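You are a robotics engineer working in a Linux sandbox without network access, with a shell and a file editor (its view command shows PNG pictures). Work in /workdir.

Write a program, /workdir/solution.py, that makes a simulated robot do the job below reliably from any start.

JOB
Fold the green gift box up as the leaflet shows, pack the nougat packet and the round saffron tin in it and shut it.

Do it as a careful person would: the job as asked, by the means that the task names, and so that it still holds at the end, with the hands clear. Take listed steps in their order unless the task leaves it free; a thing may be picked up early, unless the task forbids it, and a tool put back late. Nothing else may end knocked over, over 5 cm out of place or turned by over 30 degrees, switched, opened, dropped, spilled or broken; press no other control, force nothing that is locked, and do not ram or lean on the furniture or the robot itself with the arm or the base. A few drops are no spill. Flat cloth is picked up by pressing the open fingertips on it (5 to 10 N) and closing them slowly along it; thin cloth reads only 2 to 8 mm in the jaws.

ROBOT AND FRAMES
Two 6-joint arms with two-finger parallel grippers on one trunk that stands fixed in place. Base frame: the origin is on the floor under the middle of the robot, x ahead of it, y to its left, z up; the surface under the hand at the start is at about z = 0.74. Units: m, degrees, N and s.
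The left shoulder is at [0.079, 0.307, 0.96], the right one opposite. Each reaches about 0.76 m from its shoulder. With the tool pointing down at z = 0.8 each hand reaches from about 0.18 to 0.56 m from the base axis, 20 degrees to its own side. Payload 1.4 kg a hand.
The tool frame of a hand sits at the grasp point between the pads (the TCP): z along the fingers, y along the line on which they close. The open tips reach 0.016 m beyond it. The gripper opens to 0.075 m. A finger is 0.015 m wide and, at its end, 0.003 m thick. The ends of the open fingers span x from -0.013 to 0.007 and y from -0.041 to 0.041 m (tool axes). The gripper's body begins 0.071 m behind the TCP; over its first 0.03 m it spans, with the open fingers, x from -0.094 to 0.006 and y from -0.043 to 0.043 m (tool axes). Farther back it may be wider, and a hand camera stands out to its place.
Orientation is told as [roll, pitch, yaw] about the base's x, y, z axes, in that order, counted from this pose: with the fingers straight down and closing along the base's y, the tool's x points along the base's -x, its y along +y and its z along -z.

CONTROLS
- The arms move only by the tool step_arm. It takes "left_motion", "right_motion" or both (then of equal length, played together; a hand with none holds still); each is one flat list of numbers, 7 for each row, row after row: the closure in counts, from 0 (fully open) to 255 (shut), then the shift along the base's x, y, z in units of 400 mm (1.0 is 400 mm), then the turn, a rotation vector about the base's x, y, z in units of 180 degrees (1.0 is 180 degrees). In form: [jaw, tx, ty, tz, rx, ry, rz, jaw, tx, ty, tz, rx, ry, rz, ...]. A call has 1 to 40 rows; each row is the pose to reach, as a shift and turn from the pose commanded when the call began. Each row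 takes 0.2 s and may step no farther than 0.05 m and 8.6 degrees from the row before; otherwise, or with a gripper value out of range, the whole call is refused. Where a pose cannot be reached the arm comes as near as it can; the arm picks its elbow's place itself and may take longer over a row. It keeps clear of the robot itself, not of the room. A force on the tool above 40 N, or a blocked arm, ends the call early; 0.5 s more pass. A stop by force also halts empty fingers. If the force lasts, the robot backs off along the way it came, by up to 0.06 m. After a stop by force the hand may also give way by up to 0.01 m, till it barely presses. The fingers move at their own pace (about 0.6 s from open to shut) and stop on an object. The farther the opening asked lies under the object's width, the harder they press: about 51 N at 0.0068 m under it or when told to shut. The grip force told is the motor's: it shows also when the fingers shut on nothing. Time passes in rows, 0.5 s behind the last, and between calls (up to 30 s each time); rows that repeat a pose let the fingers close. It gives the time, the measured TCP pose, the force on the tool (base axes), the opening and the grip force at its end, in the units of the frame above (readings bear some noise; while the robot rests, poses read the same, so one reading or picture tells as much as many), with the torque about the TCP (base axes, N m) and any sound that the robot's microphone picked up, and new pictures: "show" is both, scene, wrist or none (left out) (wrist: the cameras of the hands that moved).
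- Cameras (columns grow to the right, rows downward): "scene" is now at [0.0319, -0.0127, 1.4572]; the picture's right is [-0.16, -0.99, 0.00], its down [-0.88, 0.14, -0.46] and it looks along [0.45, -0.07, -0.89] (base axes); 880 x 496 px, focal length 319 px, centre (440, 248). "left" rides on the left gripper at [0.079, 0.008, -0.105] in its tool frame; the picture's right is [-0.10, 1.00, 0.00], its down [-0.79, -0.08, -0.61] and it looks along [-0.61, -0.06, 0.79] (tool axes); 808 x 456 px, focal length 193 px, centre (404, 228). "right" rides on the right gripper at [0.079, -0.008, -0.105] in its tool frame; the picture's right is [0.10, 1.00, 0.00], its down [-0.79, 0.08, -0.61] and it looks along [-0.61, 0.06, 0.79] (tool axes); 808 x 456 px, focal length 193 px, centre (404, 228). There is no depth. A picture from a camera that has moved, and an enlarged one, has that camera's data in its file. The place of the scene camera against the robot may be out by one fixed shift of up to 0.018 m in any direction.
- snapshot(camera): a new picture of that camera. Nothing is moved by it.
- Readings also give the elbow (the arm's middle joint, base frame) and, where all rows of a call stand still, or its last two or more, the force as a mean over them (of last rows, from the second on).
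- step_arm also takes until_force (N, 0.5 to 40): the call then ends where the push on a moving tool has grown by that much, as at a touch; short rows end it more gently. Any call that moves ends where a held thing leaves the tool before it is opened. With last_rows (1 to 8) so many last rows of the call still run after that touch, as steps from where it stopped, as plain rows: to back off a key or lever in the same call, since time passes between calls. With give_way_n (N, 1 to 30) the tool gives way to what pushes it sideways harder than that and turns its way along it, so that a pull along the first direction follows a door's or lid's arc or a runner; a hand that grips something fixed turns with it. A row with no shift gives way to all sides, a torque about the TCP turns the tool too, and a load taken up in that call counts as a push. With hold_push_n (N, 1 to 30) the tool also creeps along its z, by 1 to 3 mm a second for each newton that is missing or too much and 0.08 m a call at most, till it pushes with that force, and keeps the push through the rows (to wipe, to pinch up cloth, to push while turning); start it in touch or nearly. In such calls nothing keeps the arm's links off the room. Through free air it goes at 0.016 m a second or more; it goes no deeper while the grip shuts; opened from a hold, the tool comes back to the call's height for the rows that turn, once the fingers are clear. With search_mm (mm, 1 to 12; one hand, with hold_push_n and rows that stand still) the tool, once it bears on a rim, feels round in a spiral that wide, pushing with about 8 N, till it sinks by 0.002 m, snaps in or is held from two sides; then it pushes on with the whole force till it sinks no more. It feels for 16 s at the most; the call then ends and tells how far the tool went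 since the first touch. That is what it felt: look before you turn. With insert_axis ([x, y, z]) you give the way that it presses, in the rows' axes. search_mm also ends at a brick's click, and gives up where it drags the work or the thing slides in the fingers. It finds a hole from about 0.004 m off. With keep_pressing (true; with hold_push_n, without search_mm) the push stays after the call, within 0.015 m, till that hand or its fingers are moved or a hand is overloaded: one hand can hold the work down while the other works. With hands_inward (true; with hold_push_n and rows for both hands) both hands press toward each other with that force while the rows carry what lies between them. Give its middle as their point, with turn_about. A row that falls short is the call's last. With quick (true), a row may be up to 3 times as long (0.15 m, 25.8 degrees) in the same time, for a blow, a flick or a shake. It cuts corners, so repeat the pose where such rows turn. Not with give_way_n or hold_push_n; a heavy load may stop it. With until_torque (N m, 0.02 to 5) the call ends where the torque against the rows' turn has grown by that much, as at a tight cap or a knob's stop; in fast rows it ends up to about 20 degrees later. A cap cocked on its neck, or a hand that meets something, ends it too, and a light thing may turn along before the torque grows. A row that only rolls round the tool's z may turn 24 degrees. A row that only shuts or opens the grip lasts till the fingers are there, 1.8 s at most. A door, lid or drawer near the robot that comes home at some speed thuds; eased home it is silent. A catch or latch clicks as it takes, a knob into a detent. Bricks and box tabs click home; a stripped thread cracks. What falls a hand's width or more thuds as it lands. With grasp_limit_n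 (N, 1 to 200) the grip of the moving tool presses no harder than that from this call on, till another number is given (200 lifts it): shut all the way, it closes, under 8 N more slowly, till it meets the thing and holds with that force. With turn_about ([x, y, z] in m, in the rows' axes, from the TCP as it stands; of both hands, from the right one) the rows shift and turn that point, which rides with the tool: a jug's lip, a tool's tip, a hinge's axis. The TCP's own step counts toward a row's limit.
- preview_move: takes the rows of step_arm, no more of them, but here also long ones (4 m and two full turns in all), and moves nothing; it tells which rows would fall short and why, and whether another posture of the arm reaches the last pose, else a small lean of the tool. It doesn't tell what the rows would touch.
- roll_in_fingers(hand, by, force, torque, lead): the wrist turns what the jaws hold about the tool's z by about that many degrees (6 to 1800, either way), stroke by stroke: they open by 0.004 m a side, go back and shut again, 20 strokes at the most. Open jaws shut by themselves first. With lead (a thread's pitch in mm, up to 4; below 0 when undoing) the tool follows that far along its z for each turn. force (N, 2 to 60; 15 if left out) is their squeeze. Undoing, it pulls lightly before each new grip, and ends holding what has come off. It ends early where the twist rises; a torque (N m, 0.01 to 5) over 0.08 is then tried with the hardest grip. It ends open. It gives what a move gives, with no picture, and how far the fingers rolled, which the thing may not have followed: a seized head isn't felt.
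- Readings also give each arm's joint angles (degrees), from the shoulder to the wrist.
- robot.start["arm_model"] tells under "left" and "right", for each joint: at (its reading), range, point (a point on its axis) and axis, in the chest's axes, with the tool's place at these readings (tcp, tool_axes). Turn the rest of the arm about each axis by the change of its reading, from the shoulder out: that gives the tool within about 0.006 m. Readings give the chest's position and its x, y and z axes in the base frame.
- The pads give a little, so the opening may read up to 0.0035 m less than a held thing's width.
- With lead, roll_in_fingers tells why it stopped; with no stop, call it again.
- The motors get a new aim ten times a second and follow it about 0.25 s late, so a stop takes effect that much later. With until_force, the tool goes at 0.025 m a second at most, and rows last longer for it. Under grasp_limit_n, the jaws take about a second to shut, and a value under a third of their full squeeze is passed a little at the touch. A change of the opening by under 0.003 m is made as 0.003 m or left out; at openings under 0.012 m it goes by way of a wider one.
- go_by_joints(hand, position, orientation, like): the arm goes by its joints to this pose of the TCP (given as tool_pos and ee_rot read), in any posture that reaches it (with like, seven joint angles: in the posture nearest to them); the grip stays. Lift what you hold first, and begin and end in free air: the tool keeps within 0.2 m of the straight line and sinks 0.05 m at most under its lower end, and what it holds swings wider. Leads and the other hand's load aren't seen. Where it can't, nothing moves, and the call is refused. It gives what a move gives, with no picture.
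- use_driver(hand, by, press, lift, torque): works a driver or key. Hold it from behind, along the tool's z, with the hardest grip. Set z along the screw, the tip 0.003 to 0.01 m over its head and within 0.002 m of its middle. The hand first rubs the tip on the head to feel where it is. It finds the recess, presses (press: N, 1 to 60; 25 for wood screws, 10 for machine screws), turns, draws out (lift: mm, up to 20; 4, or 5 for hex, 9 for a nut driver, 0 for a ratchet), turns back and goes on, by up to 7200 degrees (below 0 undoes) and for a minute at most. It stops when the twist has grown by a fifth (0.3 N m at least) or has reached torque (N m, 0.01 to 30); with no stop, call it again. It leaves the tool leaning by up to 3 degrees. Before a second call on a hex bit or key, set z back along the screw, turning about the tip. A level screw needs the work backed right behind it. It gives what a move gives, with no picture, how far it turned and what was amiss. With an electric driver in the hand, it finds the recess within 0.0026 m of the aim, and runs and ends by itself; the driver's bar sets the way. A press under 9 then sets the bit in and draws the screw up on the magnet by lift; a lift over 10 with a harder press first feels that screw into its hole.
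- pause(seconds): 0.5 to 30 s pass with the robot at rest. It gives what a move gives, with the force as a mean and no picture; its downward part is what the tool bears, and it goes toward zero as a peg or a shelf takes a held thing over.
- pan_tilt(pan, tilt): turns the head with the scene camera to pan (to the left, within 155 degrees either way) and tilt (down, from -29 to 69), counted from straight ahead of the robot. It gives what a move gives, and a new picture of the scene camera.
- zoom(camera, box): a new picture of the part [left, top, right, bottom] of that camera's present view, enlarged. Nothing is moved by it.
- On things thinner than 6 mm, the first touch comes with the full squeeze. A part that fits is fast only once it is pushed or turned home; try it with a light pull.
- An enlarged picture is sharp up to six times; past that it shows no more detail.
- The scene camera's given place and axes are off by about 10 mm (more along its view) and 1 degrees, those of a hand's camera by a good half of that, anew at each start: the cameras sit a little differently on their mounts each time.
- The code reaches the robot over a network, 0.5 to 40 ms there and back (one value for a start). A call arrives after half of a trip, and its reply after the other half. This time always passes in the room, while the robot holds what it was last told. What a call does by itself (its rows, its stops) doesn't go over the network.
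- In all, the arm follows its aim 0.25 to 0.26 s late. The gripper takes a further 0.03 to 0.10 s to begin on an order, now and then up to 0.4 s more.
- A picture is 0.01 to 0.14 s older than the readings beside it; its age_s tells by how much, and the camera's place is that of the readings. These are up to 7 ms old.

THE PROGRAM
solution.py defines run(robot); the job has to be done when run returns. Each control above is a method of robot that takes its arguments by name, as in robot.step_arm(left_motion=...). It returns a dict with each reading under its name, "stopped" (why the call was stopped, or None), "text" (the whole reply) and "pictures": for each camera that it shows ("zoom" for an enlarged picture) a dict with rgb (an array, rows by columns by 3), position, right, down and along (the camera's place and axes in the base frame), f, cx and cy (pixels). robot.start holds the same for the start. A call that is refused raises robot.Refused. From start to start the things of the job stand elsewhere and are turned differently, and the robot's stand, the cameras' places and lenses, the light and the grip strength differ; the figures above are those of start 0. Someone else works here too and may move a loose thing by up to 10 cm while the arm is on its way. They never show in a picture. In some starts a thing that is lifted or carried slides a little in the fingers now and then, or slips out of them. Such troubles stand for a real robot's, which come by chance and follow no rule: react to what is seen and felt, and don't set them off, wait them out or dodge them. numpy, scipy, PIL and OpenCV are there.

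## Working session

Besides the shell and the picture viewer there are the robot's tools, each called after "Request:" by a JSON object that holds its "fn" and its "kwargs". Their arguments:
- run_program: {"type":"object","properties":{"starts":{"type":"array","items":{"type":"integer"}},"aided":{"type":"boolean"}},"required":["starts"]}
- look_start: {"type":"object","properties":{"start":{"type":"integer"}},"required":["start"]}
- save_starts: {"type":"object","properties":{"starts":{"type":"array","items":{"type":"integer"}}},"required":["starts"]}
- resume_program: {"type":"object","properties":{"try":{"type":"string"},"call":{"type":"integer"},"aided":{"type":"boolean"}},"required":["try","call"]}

Start 0 reads:
clock: 0.0
left_tool_pos: [0.2977, 0.3985, 0.9501]
left_ee_rot: [0.0, 1.1, 0.6]
left_ft_force: [0.2, -0.6, 1.3]
left_torque: [-0.01, -0.01, 0.01]
left_grip_width: 0.075
left_grasp_force: 0.1
left_joint angles: [-19.2, 7.1, 0.0, 104.0, 69.9, 90.3, -18.6]
left_elbow: [0.1099, 0.3169, 1.2221]
right_tool_pos: [0.3663, -0.3386, 0.9506]
right_ee_rot: [0.7, -0.1, 0.9]
right_ft_force: [0.0, 0.6, 0.9]
right_torque: [0.02, -0.01, 0.04]
right_grip_width: 0.075
right_grasp_force: 0.0
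right_joint angles: [-6.5, 17.9, 0.0, 90.5, 71.7, 89.3, -7.3]
right_elbow: [0.1599, -0.3111, 1.2108]
chest position: [0.0001, 0.0001, 0.9602]
chest axes: [[1.0, -0.0004, 0.0], [0.0004, 1.0, 0.0], [0.0, 0.0, 1.0]]
head pan, tilt: [-9.3, 62.6]
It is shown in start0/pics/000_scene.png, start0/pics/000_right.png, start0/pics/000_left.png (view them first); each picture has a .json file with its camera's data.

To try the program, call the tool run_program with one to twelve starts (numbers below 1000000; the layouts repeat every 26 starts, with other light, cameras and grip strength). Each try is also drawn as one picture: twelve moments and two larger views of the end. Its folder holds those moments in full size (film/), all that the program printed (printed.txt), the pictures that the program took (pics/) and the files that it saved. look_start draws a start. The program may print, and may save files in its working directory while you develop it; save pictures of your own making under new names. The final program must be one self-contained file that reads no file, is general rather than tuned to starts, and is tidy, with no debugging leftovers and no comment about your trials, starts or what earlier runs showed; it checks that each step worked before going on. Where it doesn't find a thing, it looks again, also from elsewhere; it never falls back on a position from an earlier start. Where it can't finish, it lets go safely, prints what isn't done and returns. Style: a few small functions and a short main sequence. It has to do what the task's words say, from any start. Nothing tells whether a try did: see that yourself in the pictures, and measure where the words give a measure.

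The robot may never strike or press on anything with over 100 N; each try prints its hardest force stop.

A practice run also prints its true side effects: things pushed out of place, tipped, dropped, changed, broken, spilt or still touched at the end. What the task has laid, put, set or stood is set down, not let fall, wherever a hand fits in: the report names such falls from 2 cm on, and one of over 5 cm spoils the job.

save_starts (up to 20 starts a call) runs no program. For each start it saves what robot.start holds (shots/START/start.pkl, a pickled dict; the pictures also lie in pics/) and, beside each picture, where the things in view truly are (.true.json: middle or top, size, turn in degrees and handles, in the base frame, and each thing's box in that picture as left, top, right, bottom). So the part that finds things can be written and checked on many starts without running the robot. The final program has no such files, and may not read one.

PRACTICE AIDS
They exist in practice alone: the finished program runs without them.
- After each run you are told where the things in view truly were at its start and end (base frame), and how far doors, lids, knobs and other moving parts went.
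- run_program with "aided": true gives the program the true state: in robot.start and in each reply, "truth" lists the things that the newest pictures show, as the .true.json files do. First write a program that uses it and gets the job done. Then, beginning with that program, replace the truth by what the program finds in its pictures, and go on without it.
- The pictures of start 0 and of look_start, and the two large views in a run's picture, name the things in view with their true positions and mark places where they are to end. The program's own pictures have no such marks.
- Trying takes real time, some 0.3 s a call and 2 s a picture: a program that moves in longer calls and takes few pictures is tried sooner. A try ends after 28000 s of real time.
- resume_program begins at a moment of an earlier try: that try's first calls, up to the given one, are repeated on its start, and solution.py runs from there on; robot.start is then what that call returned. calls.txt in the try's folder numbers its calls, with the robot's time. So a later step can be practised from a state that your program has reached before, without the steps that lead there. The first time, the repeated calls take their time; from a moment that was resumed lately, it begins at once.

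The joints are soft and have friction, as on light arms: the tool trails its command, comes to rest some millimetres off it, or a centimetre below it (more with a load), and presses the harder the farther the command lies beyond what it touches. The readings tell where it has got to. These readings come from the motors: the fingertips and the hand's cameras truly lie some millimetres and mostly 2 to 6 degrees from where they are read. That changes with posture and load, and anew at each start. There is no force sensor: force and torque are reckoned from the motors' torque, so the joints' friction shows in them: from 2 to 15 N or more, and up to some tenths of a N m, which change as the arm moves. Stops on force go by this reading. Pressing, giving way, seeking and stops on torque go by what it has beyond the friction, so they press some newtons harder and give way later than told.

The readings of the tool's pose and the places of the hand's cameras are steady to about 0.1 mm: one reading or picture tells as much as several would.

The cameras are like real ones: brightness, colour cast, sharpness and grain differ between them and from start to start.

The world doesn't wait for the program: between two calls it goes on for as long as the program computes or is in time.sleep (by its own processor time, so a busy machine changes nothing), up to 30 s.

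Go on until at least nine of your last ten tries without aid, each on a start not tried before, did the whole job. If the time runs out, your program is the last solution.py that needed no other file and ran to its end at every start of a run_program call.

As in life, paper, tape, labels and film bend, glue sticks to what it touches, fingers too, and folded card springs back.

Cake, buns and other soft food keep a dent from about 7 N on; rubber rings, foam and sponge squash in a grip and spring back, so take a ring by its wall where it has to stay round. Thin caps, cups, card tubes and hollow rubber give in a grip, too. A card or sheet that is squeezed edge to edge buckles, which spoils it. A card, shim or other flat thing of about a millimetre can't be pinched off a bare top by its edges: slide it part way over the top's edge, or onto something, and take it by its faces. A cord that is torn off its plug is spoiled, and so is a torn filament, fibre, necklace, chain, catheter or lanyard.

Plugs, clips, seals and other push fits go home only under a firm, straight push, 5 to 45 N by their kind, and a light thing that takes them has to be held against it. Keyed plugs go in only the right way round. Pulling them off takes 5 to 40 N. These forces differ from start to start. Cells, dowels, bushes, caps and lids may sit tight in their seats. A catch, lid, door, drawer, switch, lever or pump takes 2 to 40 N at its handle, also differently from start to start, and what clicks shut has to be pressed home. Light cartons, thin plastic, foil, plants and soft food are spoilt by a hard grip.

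```bash
cd /workdir; ls -laR . | head -50; cat start0/pics/*.json; nproc; free -g; python3 -c "import cv2, numpy, scipy; print(cv2.__version__, numpy.__version__, scipy.__version__)"
```

```text
.:
total 16
drwxr-xr-x  4 agent agent 4096 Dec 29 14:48 .
drwxr-xr-x 22 root  root  4096 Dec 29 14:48 ..
drwxr-xr-x  2 agent agent 4096 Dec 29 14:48 pics
drwxr-xr-x  3 agent agent 4096 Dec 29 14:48 start0

./pics:
total 8
drwxr-xr-x 2 agent agent 4096 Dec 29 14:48 .
drwxr-xr-x 4 agent agent 4096 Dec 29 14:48 ..

./start0:
total 12
drwxr-xr-x 3 agent agent 4096 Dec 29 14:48 .
drwxr-xr-x 4 agent agent 4096 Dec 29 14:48 ..
drwxr-xr-x 2 agent agent 4096 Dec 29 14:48 pics

./start0/pics:
total 1876
drwxr-xr-x 2 agent agent   4096 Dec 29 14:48 .
drwxr-xr-x 3 agent agent   4096 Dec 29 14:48 ..
-rw-r--r-- 1 agent agent    200 Jan  1  1970 000_left.json
-rw-r--r-- 1 agent agent 580890 Jan  1  1970 000_left.png
-rw-r--r-- 1 agent agent    198 Jan  1  1970 000_right.json
-rw-r--r-- 1 agent agent 597505 Jan  1  1970 000_right.png
-rw-r--r-- 1 agent agent    200 Jan  1  1970 000_scene.json
-rw-r--r-- 1 agent agent 720629 Jan  1  1970 000_scene.png
{"position": [0.2209, 0.4049, 1.0569], "right": [0.0864, 0.9963, -0.0015], "down": [0.7992, -0.0684, 0.5972], "along": [0.5949, -0.0528, -0.8021], "f": 193.3, "cx": 404.0, "cy": 228.0, "age_s": 0.119}{"position": [0.2868, -0.3488, 1.0558], "right": [-0.1136, 0.9934, 0.0131], "down": [0.7849, 0.0816, 0.6143], "along": [0.6091, 0.0801, -0.789], "f": 193.3, "cx": 404.0, "cy": 228.0, "age_s": 0.133}{"position": [0.0319, -0.0127, 1.4572], "right": [-0.1617, -0.9868, 0.0], "down": [-0.8758, 0.1435, -0.4608], "along": [0.4548, -0.0745, -0.8875], "f": 319.0, "cx": 440.0, "cy": 248.0, "age_s": 0.115}2
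               total        used        free      shared  buff/cache   available
Mem:               3           0           3           0           0           3
Swap:              0           0           0
4.12.0 2.3.5 1.16.1
```

View /workdir/start0/pics/000_scene.png

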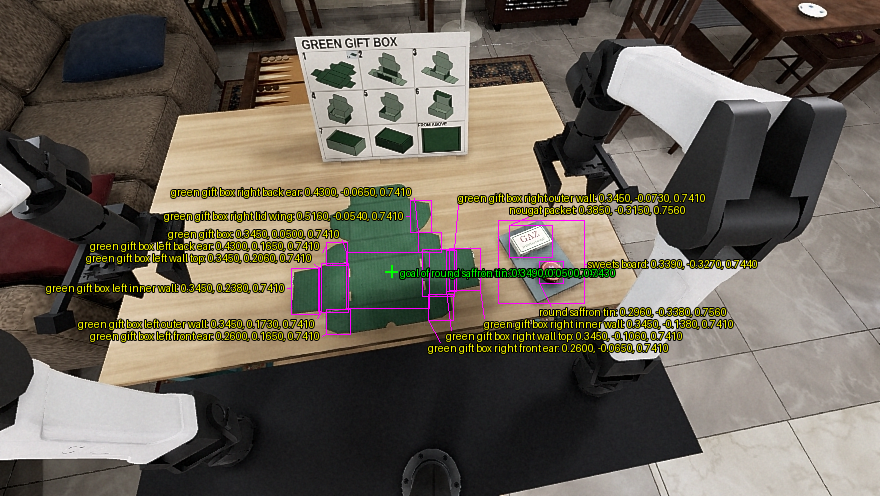

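View /workdir/start0/pics/000_right.png

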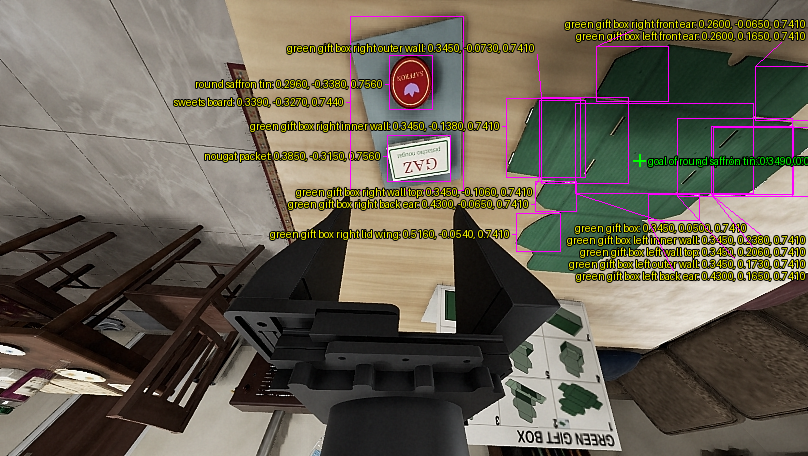

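View /workdir/start0/pics/000_left.png

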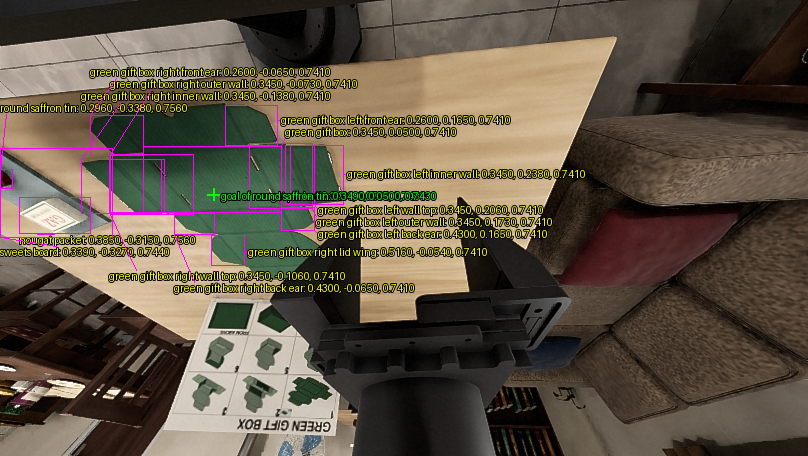

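```bash
cd /workdir; cat > solution.py <<'EOF'
from PIL import Image
def run(robot):
    s = robot.start
    for k,v in s.items():
        if k!='pictures': print(k, v)
    print(dir(robot))
    r = robot.zoom(camera='scene', box=[285,25,485,170])
    print(r.keys()); print(r['text'])
    for i,b in enumerate([[295,45,385,100],[350,45,440,100],[395,45,485,100],[295,85,385,135],[350,85,440,135],[395,85,485,135],[305,120,395,165],[385,115,475,165],[280,180,490,345]]):
        r = robot.zoom(camera='scene', box=b)
EOF
```

```text
(no output)
```

Request:
{"fn": "run_program", "kwargs": {"starts": [0], "aided": true}}

```text
start 0: the program ran to its end; ended at 0 s after 10 calls; force stops 0; side effects: none; picture: runs/001_start0/film.png
truly, at the start (base frame, m): green gift box middle [0.345, 0.05, 0.741], turned -90.0 degrees; nougat packet middle [0.385, -0.315, 0.756], turned -75.0 degrees; green gift box inside top [0.349, 0.05, 0.743], turned -90.0 degrees; round saffron tin middle [0.296, -0.338, 0.756], turned -75.0 degrees; sweets board middle [0.339, -0.327, 0.744], turned -75.0 degrees; green gift box left inner wall middle [0.345, 0.238, 0.741], turned to 0.0 degrees (shut 90.0, open 0.0); green gift box left wall top middle [0.345, 0.206, 0.741], turned to 0.0 degrees (shut 90.0, open 0.0); green gift box right inner wall middle [0.345, -0.138, 0.741], turned to 0.0 degrees (shut 90.0, open 0.0); green gift box left outer wall middle [0.345, 0.173, 0.741], turned to -0.0 degrees (shut 90.0, open 0.0); green gift box right wall top middle [0.345, -0.106, 0.741], turned to 0.0 degrees (shut 90.0, open 0.0); green gift box left front ear middle [0.26, 0.165, 0.741], turned to -0.0 degrees (shut 90.0, open 0.0); green gift box right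 outer wall middle [0.345, -0.073, 0.741], turned to -0.0 degrees (shut 90.0, open 0.0); green gift box left back ear middle [0.43, 0.165, 0.741], turned to 0.0 degrees (shut 90.0, open 0.0); green gift box right back ear middle [0.43, -0.065, 0.741], turned to 0.0 degrees (shut 90.0, open 0.0); green gift box right front ear middle [0.26, -0.065, 0.741], turned to -0.0 degrees (shut 90.0, open 0.0); green gift box right lid wing middle [0.516, -0.054, 0.741], turned to 0.0 degrees (shut 90.0, open 0.0)
truly, at the end (base frame, m): green gift box middle [0.345, 0.05, 0.741], turned -90.0 degrees; nougat packet middle [0.385, -0.315, 0.756], turned -75.0 degrees; green gift box inside top [0.349, 0.05, 0.743], turned -90.0 degrees; round saffron tin middle [0.296, -0.338, 0.756], turned -75.0 degrees; sweets board middle [0.339, -0.327, 0.744], turned -75.0 degrees; green gift box left inner wall middle [0.345, 0.238, 0.741], turned to 0.0 degrees (shut 90.0, open 0.0); green gift box left wall top middle [0.345, 0.206, 0.741], turned to 0.0 degrees (shut 90.0, open 0.0); green gift box right inner wall middle [0.345, -0.138, 0.741], turned to 0.0 degrees (shut 90.0, open 0.0); green gift box left outer wall middle [0.345, 0.173, 0.741], turned to -0.0 degrees (shut 90.0, open 0.0); green gift box right wall top middle [0.345, -0.106, 0.741], turned to 0.0 degrees (shut 90.0, open 0.0); green gift box left front ear middle [0.26, 0.165, 0.741], turned to -0.0 degrees (shut 90.0, open 0.0); green gift box right outer wall middle [0.345, -0.073, 0.741], turned to -0.0 degrees (shut 90.0, open 0.0); green gift box left back ear middle [0.43, 0.165, 0.741], turned to 0.0 degrees (shut 90.0, open 0.0); green gift box right back ear middle [0.43, -0.065, 0.741], turned to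 0.0 degrees (shut 90.0, open 0.0); green gift box right front ear middle [0.26, -0.065, 0.741], turned to -0.0 degrees (shut 90.0, open 0.0); green gift box right lid wing middle [0.516, -0.054, 0.741], turned to 0.0 degrees (shut 90.0, open 0.0)
truly, parts that move: green gift box left inner wall turns from 90 (shut) to 0 (open) degrees: 0 at the start, 0 to 0 on the way, 0 at the end; green gift box left wall top turns from 90 (shut) to 0 (open) degrees: 0 at the start, 0 to 0 on the way, 0 at the end; green gift box right inner wall turns from 90 (shut) to 0 (open) degrees: 0 at the start, 0 to 0 on the way, 0 at the end; green gift box left outer wall turns from 90 (shut) to 0 (open) degrees: -0 at the start, -0 to -0 on the way, -0 at the end; green gift box right wall top turns from 90 (shut) to 0 (open) degrees: 0 at the start, 0 to 0 on the way, 0 at the end; green gift box left front ear turns from 90 (shut) to 0 (open) degrees: -0 at the start, -0 to -0 on the way, -0 at the end; green gift box right outer wall turns from 90 (shut) to 0 (open) degrees: -0 at the start, -0 to -0 on the way, -0 at the end; green gift box left back ear turns from 90 (shut) to 0 (open) degrees: 0 at the start, 0 to 0 on the way, 0 at the end
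 front ear', 'centre': [0.26, -0.065, 0.741], 'handles': [[0.264, -0.085, 0.741]], 'moves': 'turns', 'axis': [-1.0, 0.0, 0.0], 'pivot': [0.258, -0.04, 0.741], 'now': -0.0, 'shut_open': [90.0, 0.0]}, {'name': 'green gift box right lid wing', 'centre': [0.516, -0.054, 0.741], 'handles': [[0.528, -0.074, 0.741]], 'moves': 'turns', 'axis': [-1.0, 0.0, 0.0], 'pivot': [0.514, -0.032, 0.741], 'now': 0.0, 'shut_open': [90.0, 0.0]}]
arm_model {'left': {'at': [-19.16, 7.1, 0.0, 104.03, 69.89, 90.34, -18.56], 'range': [[-148.0, 173.0], [-88.0, 118.0], [0.0, 0.0], [2.0, 175.0], [-88.0, 88.0], [2.0, 178.0], [-118.0, 118.0]], 'point': [[0.06, 0.3, -0.0409], [0.0789, 0.3065, 0.0], [0.0789, 0.3065, 0.0], [0.1097, 0.3172, 0.262], [0.346, 0.3993, 0.2296], [0.3821, 0.4119, 0.1549], [0.3441, 0.3989, 0.1203]], 'axis': [[0.0, 0.0, -1.0], [-0.3281, 0.9446, 0.0], [0.0, 0.0, 0.0], [-0.3281, 0.9446, 0.0], [-0.3281, 0.9446, 0.0], [0.9445, 0.3281, -0.0178], [0.0188, 0.0002, 0.9998]], 'slides': [False, False, False, False, False, False, False], 'tcp': [0.2977, 0.3984, -0.0098], 'tool_axes': [[-0.9998, -0.0103, 0.0188], [-0.0103, 0.9999, 0.0], [-0.0188, -0.0002, -0.9998]]}, 'right': {'at': [-6.46, 17.87, 0.0, 90.47, 71.66, 89.26, -7.34], 'range': [[-148.0, 173.0], [-88.0, 118.0], [0.0, 0.0], [2.0, 175.0], [-88.0, 88.0], [2.0, 178.0], [-118.0, 118.0]], 'point': [[0.06, -0.3, -0.0409], [0.0799, -0.3022, 0.0], [0.0799, -0.3022, 0.0], [0.1604, -0.3113, 0.2513], [0.4102, -0.3396, 0.2311], [0.4495, -0.3441, 0.1571], [0.4103, -0.3392, 0.1218]], 'axis': [[0.0, 0.0, 1.0], [0.1126, 0.9936, 0.0], [0.0, 0.0, 0.0], [0.1126, 0.9936, 0.0], [0.1126, 0.9936, 0.0], [-0.9936, 0.1126, 0.0001], [0.0014, 0.0128, -0.9999]], 'slides': [False, False, False, False, False, False, False], 'tcp': [0.3664, -0.3382, -0.0092], 'tool_axes':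 [[-0.9999, -0.0153, -0.0016], [-0.0153, 0.9998, 0.0127], [0.0014, 0.0128, -0.9999]]}}
['Refused', '__class__', '__delattr__', '__dict__', '__dir__', '__doc__', '__eq__', '__firstlineno__', '__format__', '__ge__', '__getattr__', '__getattribute__', '__getstate__', '__gt__', '__hash__', '__init__', '__init_subclass__', '__le__', '__lt__', '__module__', '__ne__', '__new__', '__reduce__', '__reduce_ex__', '__repr__', '__setattr__', '__sizeof__', '__static_attributes__', '__str__', '__subclasshook__', '__weakref__', '_answer', '_n', 'start']
dict_keys(['stopped', 'text', '3.42 times; it has an f, cx and cy of its own', 'truth', 'pictures'])
3.42 times; it has an f, cx and cy of its own
```

Request:
{"fn": "save_starts", "kwargs": {"starts": [0,1,2,3,4,5,6,7,8,9,10,11,12]}}

```text
shots/0: start.pkl, pics/000_scene.true.json, pics/000_right.true.json, pics/000_left.true.json
shots/1: start.pkl, pics/000_scene.true.json, pics/000_right.true.json, pics/000_left.true.json
shots/2: start.pkl, pics/000_scene.true.json, pics/000_right.true.json, pics/000_left.true.json
shots/3: start.pkl, pics/000_scene.true.json, pics/000_right.true.json, pics/000_left.true.json
shots/4: start.pkl, pics/000_scene.true.json, pics/000_right.true.json, pics/000_left.true.json
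shots/5: start.pkl, pics/000_scene.true.json, pics/000_right.true.json, pics/000_left.true.json
shots/6: start.pkl, pics/000_scene.true.json, pics/000_right.true.json, pics/000_left.true.json
shots/7: start.pkl, pics/000_scene.true.json, pics/000_right.true.json, pics/000_left.true.json
shots/8: start.pkl, pics/000_scene.true.json, pics/000_right.true.json, pics/000_left.true.json
shots/9: start.pkl, pics/000_scene.true.json, pics/000_right.true.json, pics/000_left.true.json
shots/10: start.pkl, pics/000_scene.true.json, pics/000_right.true.json, pics/000_left.true.json
shots/11: start.pkl, pics/000_scene.true.json, pics/000_right.true.json, pics/000_left.true.json
shots/12: start.pkl, pics/000_scene.true.json, pics/000_right.true.json, pics/000_left.true.json
```

```bash
cd /workdir; ls -R runs/001_start0; cat runs/001_start0/printed.txt | cut -c1-6000 | head -40; cat shots/0/pics/000_scene.true.json
```

```text
runs/001_start0:
calls.txt
film
film.png
pics
printed.txt
solution.py

runs/001_start0/film:
00_0s.png
01_0s.png
02_0s.png
03_0s.png
04_0s.png
05_0s.png
06_0s.png
07_0s.png
08_0s.png
09_0s.png
10_0s.png
11_0s.png

runs/001_start0/pics:
000_left.json
000_left.png
000_right.json
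000_right.png
000_scene.json
000_scene.png
001_zoom.json
001_zoom.png
002_zoom.json
002_zoom.png
003_zoom.json
003_zoom.png
004_zoom.json
004_zoom.png
005_zoom.json
005_zoom.png
006_zoom.json
006_zoom.png
007_zoom.json
007_zoom.png
008_zoom.json
008_zoom.png
009_zoom.json
009_zoom.png
010_zoom.json
010_zoom.png
stopped None
text clock: 0.0
left_tool_pos: [0.2977, 0.3985, 0.9501]
left_ee_rot: [0.0, 1.1, 0.6]
left_ft_force: [0.2, -0.6, 1.3]
left_torque: [-0.01, -0.01, 0.01]
left_grip_width: 0.075
left_grasp_force: 0.1
left_joint angles: [-19.2, 7.1, 0.0, 104.0, 69.9, 90.3, -18.6]
left_elbow: [0.1099, 0.3169, 1.2221]
right_tool_pos: [0.3663, -0.3386, 0.9506]
right_ee_rot: [0.7, -0.1, 0.9]
right_ft_force: [0.0, 0.6, 0.9]
right_torque: [0.02, -0.01, 0.04]
right_grip_width: 0.075
right_grasp_force: 0.0
right_joint angles: [-6.5, 17.9, 0.0, 90.5, 71.7, 89.3, -7.3]
right_elbow: [0.1599, -0.3111, 1.2108]
chest position: [0.0001, 0.0001, 0.9602]
chest axes: [[1.0, -0.0004, 0.0], [0.0004, 1.0, 0.0], [0.0, 0.0, 1.0]]
head pan, tilt: [-9.3, 62.6]
clock 0.0
left_tool_pos [0.2977, 0.3985, 0.9501]
left_ee_rot [0.0, 1.1, 0.6]
left_ft_force [0.2, -0.6, 1.3]
left_torque [-0.01, -0.01, 0.01]
left_grip_width 0.075
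left_grasp_force 0.1
left_joint angles [-19.2, 7.1, 0.0, 104.0, 69.9, 90.3, -18.6]
left_elbow [0.1099, 0.3169, 1.2221]
right_tool_pos [0.3663, -0.3386, 0.9506]
right_ee_rot [0.7, -0.1, 0.9]
right_ft_force [0.0, 0.6, 0.9]
right_torque [0.02, -0.01, 0.04]
right_grip_width 0.075
right_grasp_force 0.0
right_joint angles [-6.5, 17.9, 0.0, 90.5, 71.7, 89.3, -7.3]
right_elbow [0.1599, -0.3111, 1.2108]
chest position [0.0001, 0.0001, 0.9602]
chest axes [[1.0, -0.0004, 0.0], [0.0004, 1.0, 0.0], [0.0, 0.0, 1.0]]
{"time_s": 0.0, "things": [{"name": "green gift box", "centre": [0.345, 0.05, 0.741], "size": [0.186, 0.113, 0.003], "yaw": -90.0, "tilt": 0, "foot_top_z": [0.74, 0.743], "box": [346, 252, 429, 308]}, {"name": "nougat packet", "centre": [0.385, -0.315, 0.756], "size": [0.09, 0.052, 0.017], "yaw": -75.0, "tilt": 0, "foot_top_z": [0.748, 0.765], "box": [509, 225, 552, 257]}, {"name": "green gift box inside", "top": [0.349, 0.05, 0.743], "size": [0.142, 0.086], "yaw": -90.0}, {"name": "round saffron tin", "centre": [0.296, -0.338, 0.756], "size": [0.052, 0.051, 0.017], "yaw": -75.0, "tilt": 0, "foot_top_z": [0.748, 0.765], "box": [539, 261, 563, 283]}, {"name": "sweets board", "centre": [0.339, -0.327, 0.744], "size": [0.13, 0.19, 0.008], "yaw": -75.0, "tilt": 0, "foot_top_z": [0.74, 0.748], "box": [498, 220, 584, 303]}, {"name": "green gift box left inner wall", "centre": [0.345, 0.238, 0.741], "handles": [[0.345, 0.259, 0.741]], "moves": "turns", "axis": [1.0, 0.0, 0.0], "pivot": [0.345, 0.209, 0.741], "now": 0.0, "shut_open": [90.0, 0.0], "box": [291, 268, 319, 314]}, {"name": "green gift box left wall top", "centre": [0.345, 0.206, 0.741], "moves": "turns", "axis": [1.0, 0.0, 0.0], "pivot": [0.345, 0.202, 0.741], "now": 0.0, "shut_open": [90.0, 0.0], "box": [318, 267, 321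, 311]}, {"name": "green gift box right inner wall", "centre": [0.345, -0.138, 0.741], "handles": [[0.345, -0.16, 0.741]], "moves": "turns", "axis": [-1.0, 0.0, 0.0], "pivot": [0.345, -0.109, 0.741], "now": 0.0, "shut_open": [90.0, 0.0], "box": [449, 248, 480, 290]}, {"name": "green gift box left outer wall", "centre": [0.345, 0.173, 0.741], "moves": "turns", "axis": [1.0, 0.0, 0.0], "pivot": [0.345, 0.143, 0.741], "now": -0.0, "shut_open": [90.0, 0.0], "box": [321, 263, 348, 312]}, {"name": "green gift box right wall top", "centre": [0.345, -0.106, 0.741], "moves": "turns", "axis": [-1.0, 0.0, 0.0], "pivot": [0.345, -0.102, 0.741], "now": 0.0, "shut_open": [90.0, 0.0], "box": [446, 250, 456, 291]}, {"name": "green gift box left front ear", "centre": [0.26, 0.165, 0.741], "handles": [[0.264, 0.184, 0.741]], "moves": "turns", "axis": [1.0, 0.0, 0.0], "pivot": [0.258, 0.14, 0.741], "now": -0.0, "shut_open": [90.0, 0.0], "box": [326, 309, 350, 334]}, {"name": "green gift box right outer wall", "centre": [0.345, -0.073, 0.741], "moves": "turns", "axis": [-1.0, 0.0, 0.0], "pivot": [0.345, -0.043, 0.741], "now": -0.0, "shut_open": [90.0, 0.0], "box": [422, 249, 454, 296]}, {"name": "green gift box left back ear", "centre": [0.43, 0.165, 0.741], "handles": [[0.426, 0.184, 0.741]], "moves": "turns", "axis": [1.0, 0.0, 0.0], "pivot": [0.432, 0.14, 0.741], "now": 0.0, "shut_open": [90.0, 0.0], "box": [326, 242, 347, 265]}, {"name": "green gift box right back ear", "centre": [0.43, -0.065, 0.741], "handles": [[0.426, -0.085, 0.741]], "moves": "turns", "axis": [-1.0, 0.0, 0.0], "pivot": [0.432, -0.04, 0.741], "now": 0.0, "shut_open": [90.0, 0.0], "box": [418, 232, 441, 252]}, {"name": "green gift box right front ear", "centre": [0.26, -0.065, 0.741], "handles": [[0.264, -0.085, 0.741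]], "moves": "turns", "axis": [-1.0, 0.0, 0.0], "pivot": [0.258, -0.04, 0.741], "now": -0.0, "shut_open": [90.0, 0.0], "box": [428, 294, 453, 320]}, {"name": "green gift box right lid wing", "centre": [0.516, -0.054, 0.741], "handles": [[0.528, -0.074, 0.741]], "moves": "turns", "axis": [-1.0, 0.0, 0.0], "pivot": [0.514, -0.032, 0.741], "now": 0.0, "shut_open": [90.0, 0.0], "box": [410, 200, 431, 232]}]}
```

View /workdir/runs/001_start0/pics/001_zoom.png

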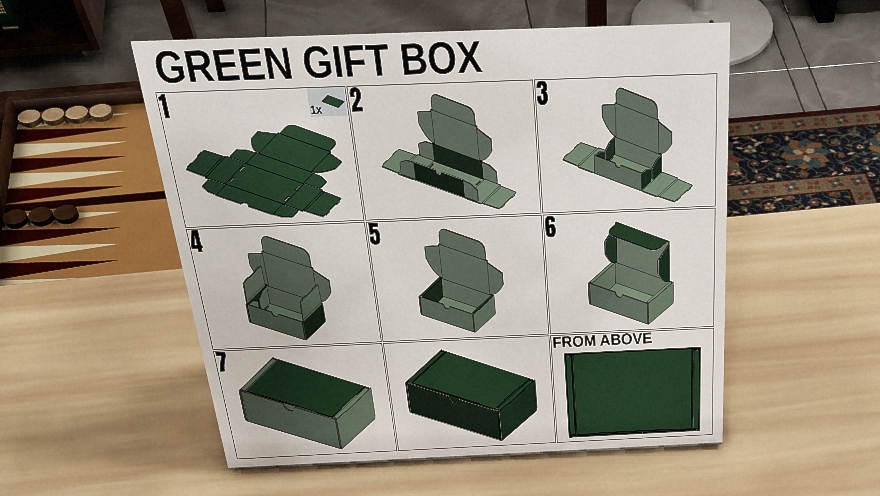

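View /workdir/runs/001_start0/pics/010_zoom.png

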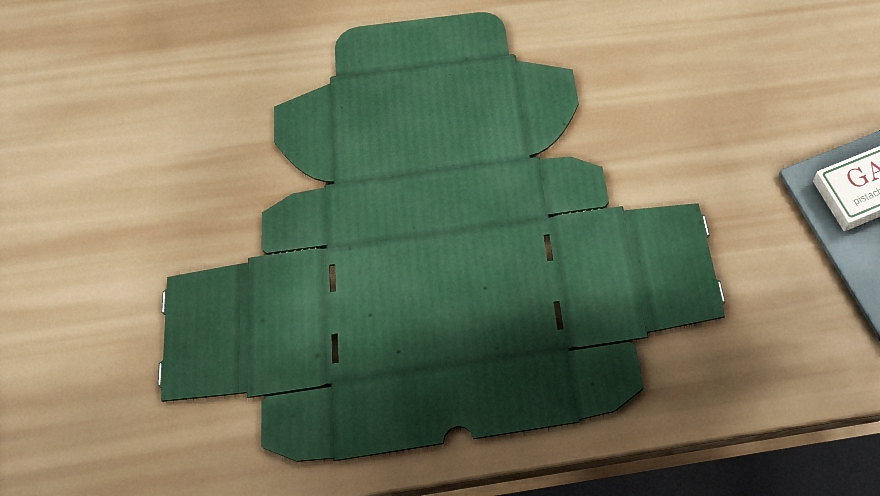

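View /workdir/runs/001_start0/film.png

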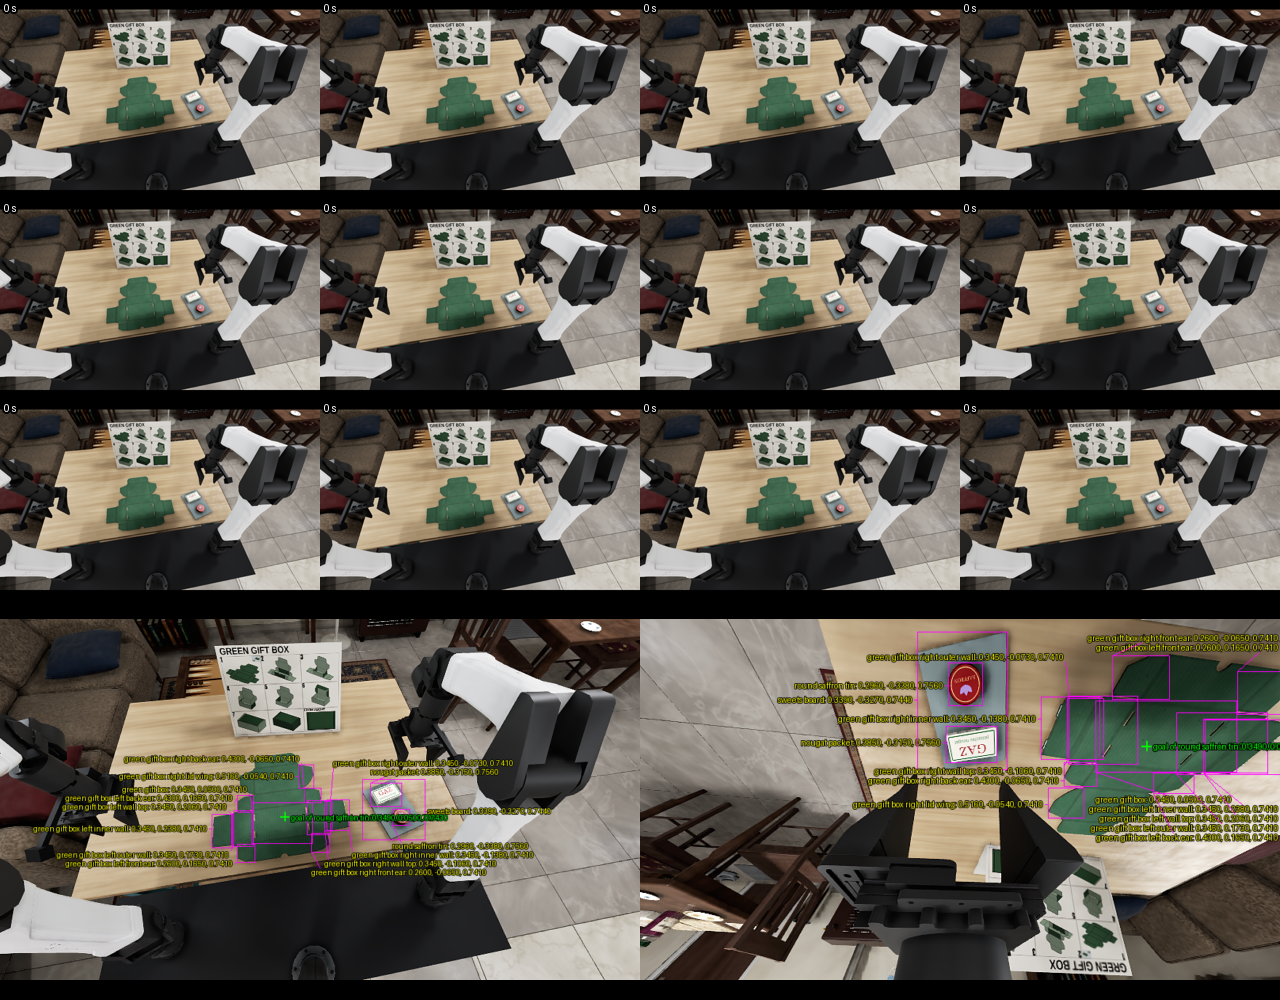

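```bash
cd /workdir; python3 -c "
from PIL import Image
ims=[Image.open(f'runs/001_start0/pics/00{i}_zoom.png') for i in range(2,10)]
print([i.size for i in ims])
W=Image.new('RGB',(1600,1500),'white')
for k,i in enumerate([ims[1],ims[2],ims[3],ims[5],ims[6],ims[7]]):
    W.paste(i,((k%2)*800,(k//2)*500))
W.save('pics/leaf.png')
ims=[Image.open(f'shots/{i}/pics/000_scene.png') for i in range(1,13)]
W=Image.new('RGB',(1980,1488),'white')
for k,i in enumerate(ims):
    W.paste(i.resize((660,372)),((k%3)*660,(k//3)*372))
W.save('pics/starts.png')
"
python3 - <<'EOF'
import json
for s in range(13):
    t=json.load(open(f'/workdir/shots/{s}/pics/000_scene.true.json'))['things']
    print(s,[(x['name'][:12],x['centre'],x.get('size'),x.get('yaw')) for x in t if 'size' in x and 'centre' in x])
EOF
```

```text
[(880, 496), (880, 496), (880, 496), (880, 496), (880, 496), (880, 496), (880, 496), (880, 496)]
0 [('green gift b', [0.345, 0.05, 0.741], [0.186, 0.113, 0.003], -90.0), ('nougat packe', [0.385, -0.315, 0.756], [0.09, 0.052, 0.017], -75.0), ('round saffro', [0.296, -0.338, 0.756], [0.052, 0.051, 0.017], -75.0), ('sweets board', [0.339, -0.327, 0.744], [0.13, 0.19, 0.008], -75.0)]
1 [('green gift b', [0.395, 0.15, 0.741], [0.186, 0.113, 0.003], -90.0), ('nougat packe', [0.414, -0.289, 0.756], [0.09, 0.052, 0.017], 154.0), ('round saffro', [0.456, -0.206, 0.756], [0.052, 0.051, 0.017], 154.0), ('sweets board', [0.436, -0.246, 0.744], [0.13, 0.19, 0.008], 154.0)]
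2 [('green gift b', [0.395, 0.05, 0.741], [0.186, 0.113, 0.003], -90.0), ('nougat packe', [0.522, -0.403, 0.756], [0.09, 0.052, 0.017], -141.0), ('round saffro', [0.464, -0.331, 0.756], [0.052, 0.051, 0.017], -141.0), ('sweets board', [0.492, -0.366, 0.744], [0.13, 0.19, 0.008], -141.0)]
3 [('green gift b', [0.345, 0.2, 0.741], [0.186, 0.113, 0.003], -90.0), ('nougat packe', [0.398, -0.141, 0.756], [0.09, 0.052, 0.017], 9.0), ('round saffro', [0.413, -0.233, 0.756], [0.052, 0.051, 0.017], 9.0)]
4 [('green gift b', [0.295, 0.1, 0.741], [0.186, 0.113, 0.003], -90.0), ('nougat packe', [0.39, -0.328, 0.756], [0.09, 0.052, 0.017], -135.0), ('round saffro', [0.325, -0.262, 0.756], [0.052, 0.051, 0.017], -135.0)]
5 [('green gift b', [0.395, 0.25, 0.741], [0.186, 0.113, 0.003], -90.0), ('nougat packe', [0.516, -0.189, 0.756], [0.09, 0.052, 0.017], -166.0), ('round saffro', [0.492, -0.099, 0.756], [0.052, 0.051, 0.017], -166.0)]
6 [('green gift b', [0.345, 0.1, 0.741], [0.186, 0.113, 0.003], -90.0), ('nougat packe', [0.468, -0.291, 0.756], [0.09, 0.052, 0.017], -55.0), ('round saffro', [0.391, -0.344, 0.756], [0.052, 0.051, 0.017], -55.0), ('sweets board', [0.428, -0.318, 0.744], [0.13, 0.19, 0.008], -55.0)]
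7 [('green gift b', [0.395, 0.1, 0.741], [0.186, 0.113, 0.003], -90.0), ('nougat packe', [0.407, -0.232, 0.756], [0.09, 0.052, 0.017], -4.0), ('round saffro', [0.4, -0.325, 0.756], [0.052, 0.051, 0.017], -4.0), ('sweets board', [0.403, -0.28, 0.744], [0.13, 0.19, 0.008], -4.0)]
8 [('green gift b', [0.445, 0.2, 0.741], [0.186, 0.113, 0.003], -90.0), ('nougat packe', [0.455, -0.159, 0.756], [0.09, 0.052, 0.017], -31.0), ('round saffro', [0.407, -0.238, 0.756], [0.052, 0.051, 0.017], -31.0)]
9 [('green gift b', [0.295, 0.15, 0.741], [0.186, 0.113, 0.003], -90.0), ('nougat packe', [0.326, -0.221, 0.756], [0.09, 0.052, 0.017], -37.0), ('round saffro', [0.27, -0.295, 0.756], [0.052, 0.051, 0.017], -37.0), ('sweets board', [0.297, -0.259, 0.744], [0.13, 0.19, 0.008], -37.0)]
10 [('green gift b', [0.445, 0.25, 0.741], [0.186, 0.113, 0.003], -90.0), ('nougat packe', [0.529, -0.126, 0.756], [0.09, 0.052, 0.017], 44.0), ('round saffro', [0.593, -0.193, 0.756], [0.052, 0.051, 0.017], 44.0)]
11 [('green gift b', [0.395, 0.15, 0.741], [0.186, 0.113, 0.003], -90.0), ('nougat packe', [0.467, -0.281, 0.756], [0.09, 0.052, 0.017], -174.0), ('round saffro', [0.457, -0.188, 0.756], [0.052, 0.051, 0.017], -174.0), ('sweets board', [0.462, -0.233, 0.744], [0.13, 0.19, 0.008], -174.0)]
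12 [('green gift b', [0.345, 0.2, 0.741], [0.186, 0.113, 0.003], -90.0), ('nougat packe', [0.434, -0.145, 0.756], [0.09, 0.052, 0.017], 9.0), ('round saffro', [0.448, -0.237, 0.756], [0.052, 0.051, 0.017], 9.0)]
```

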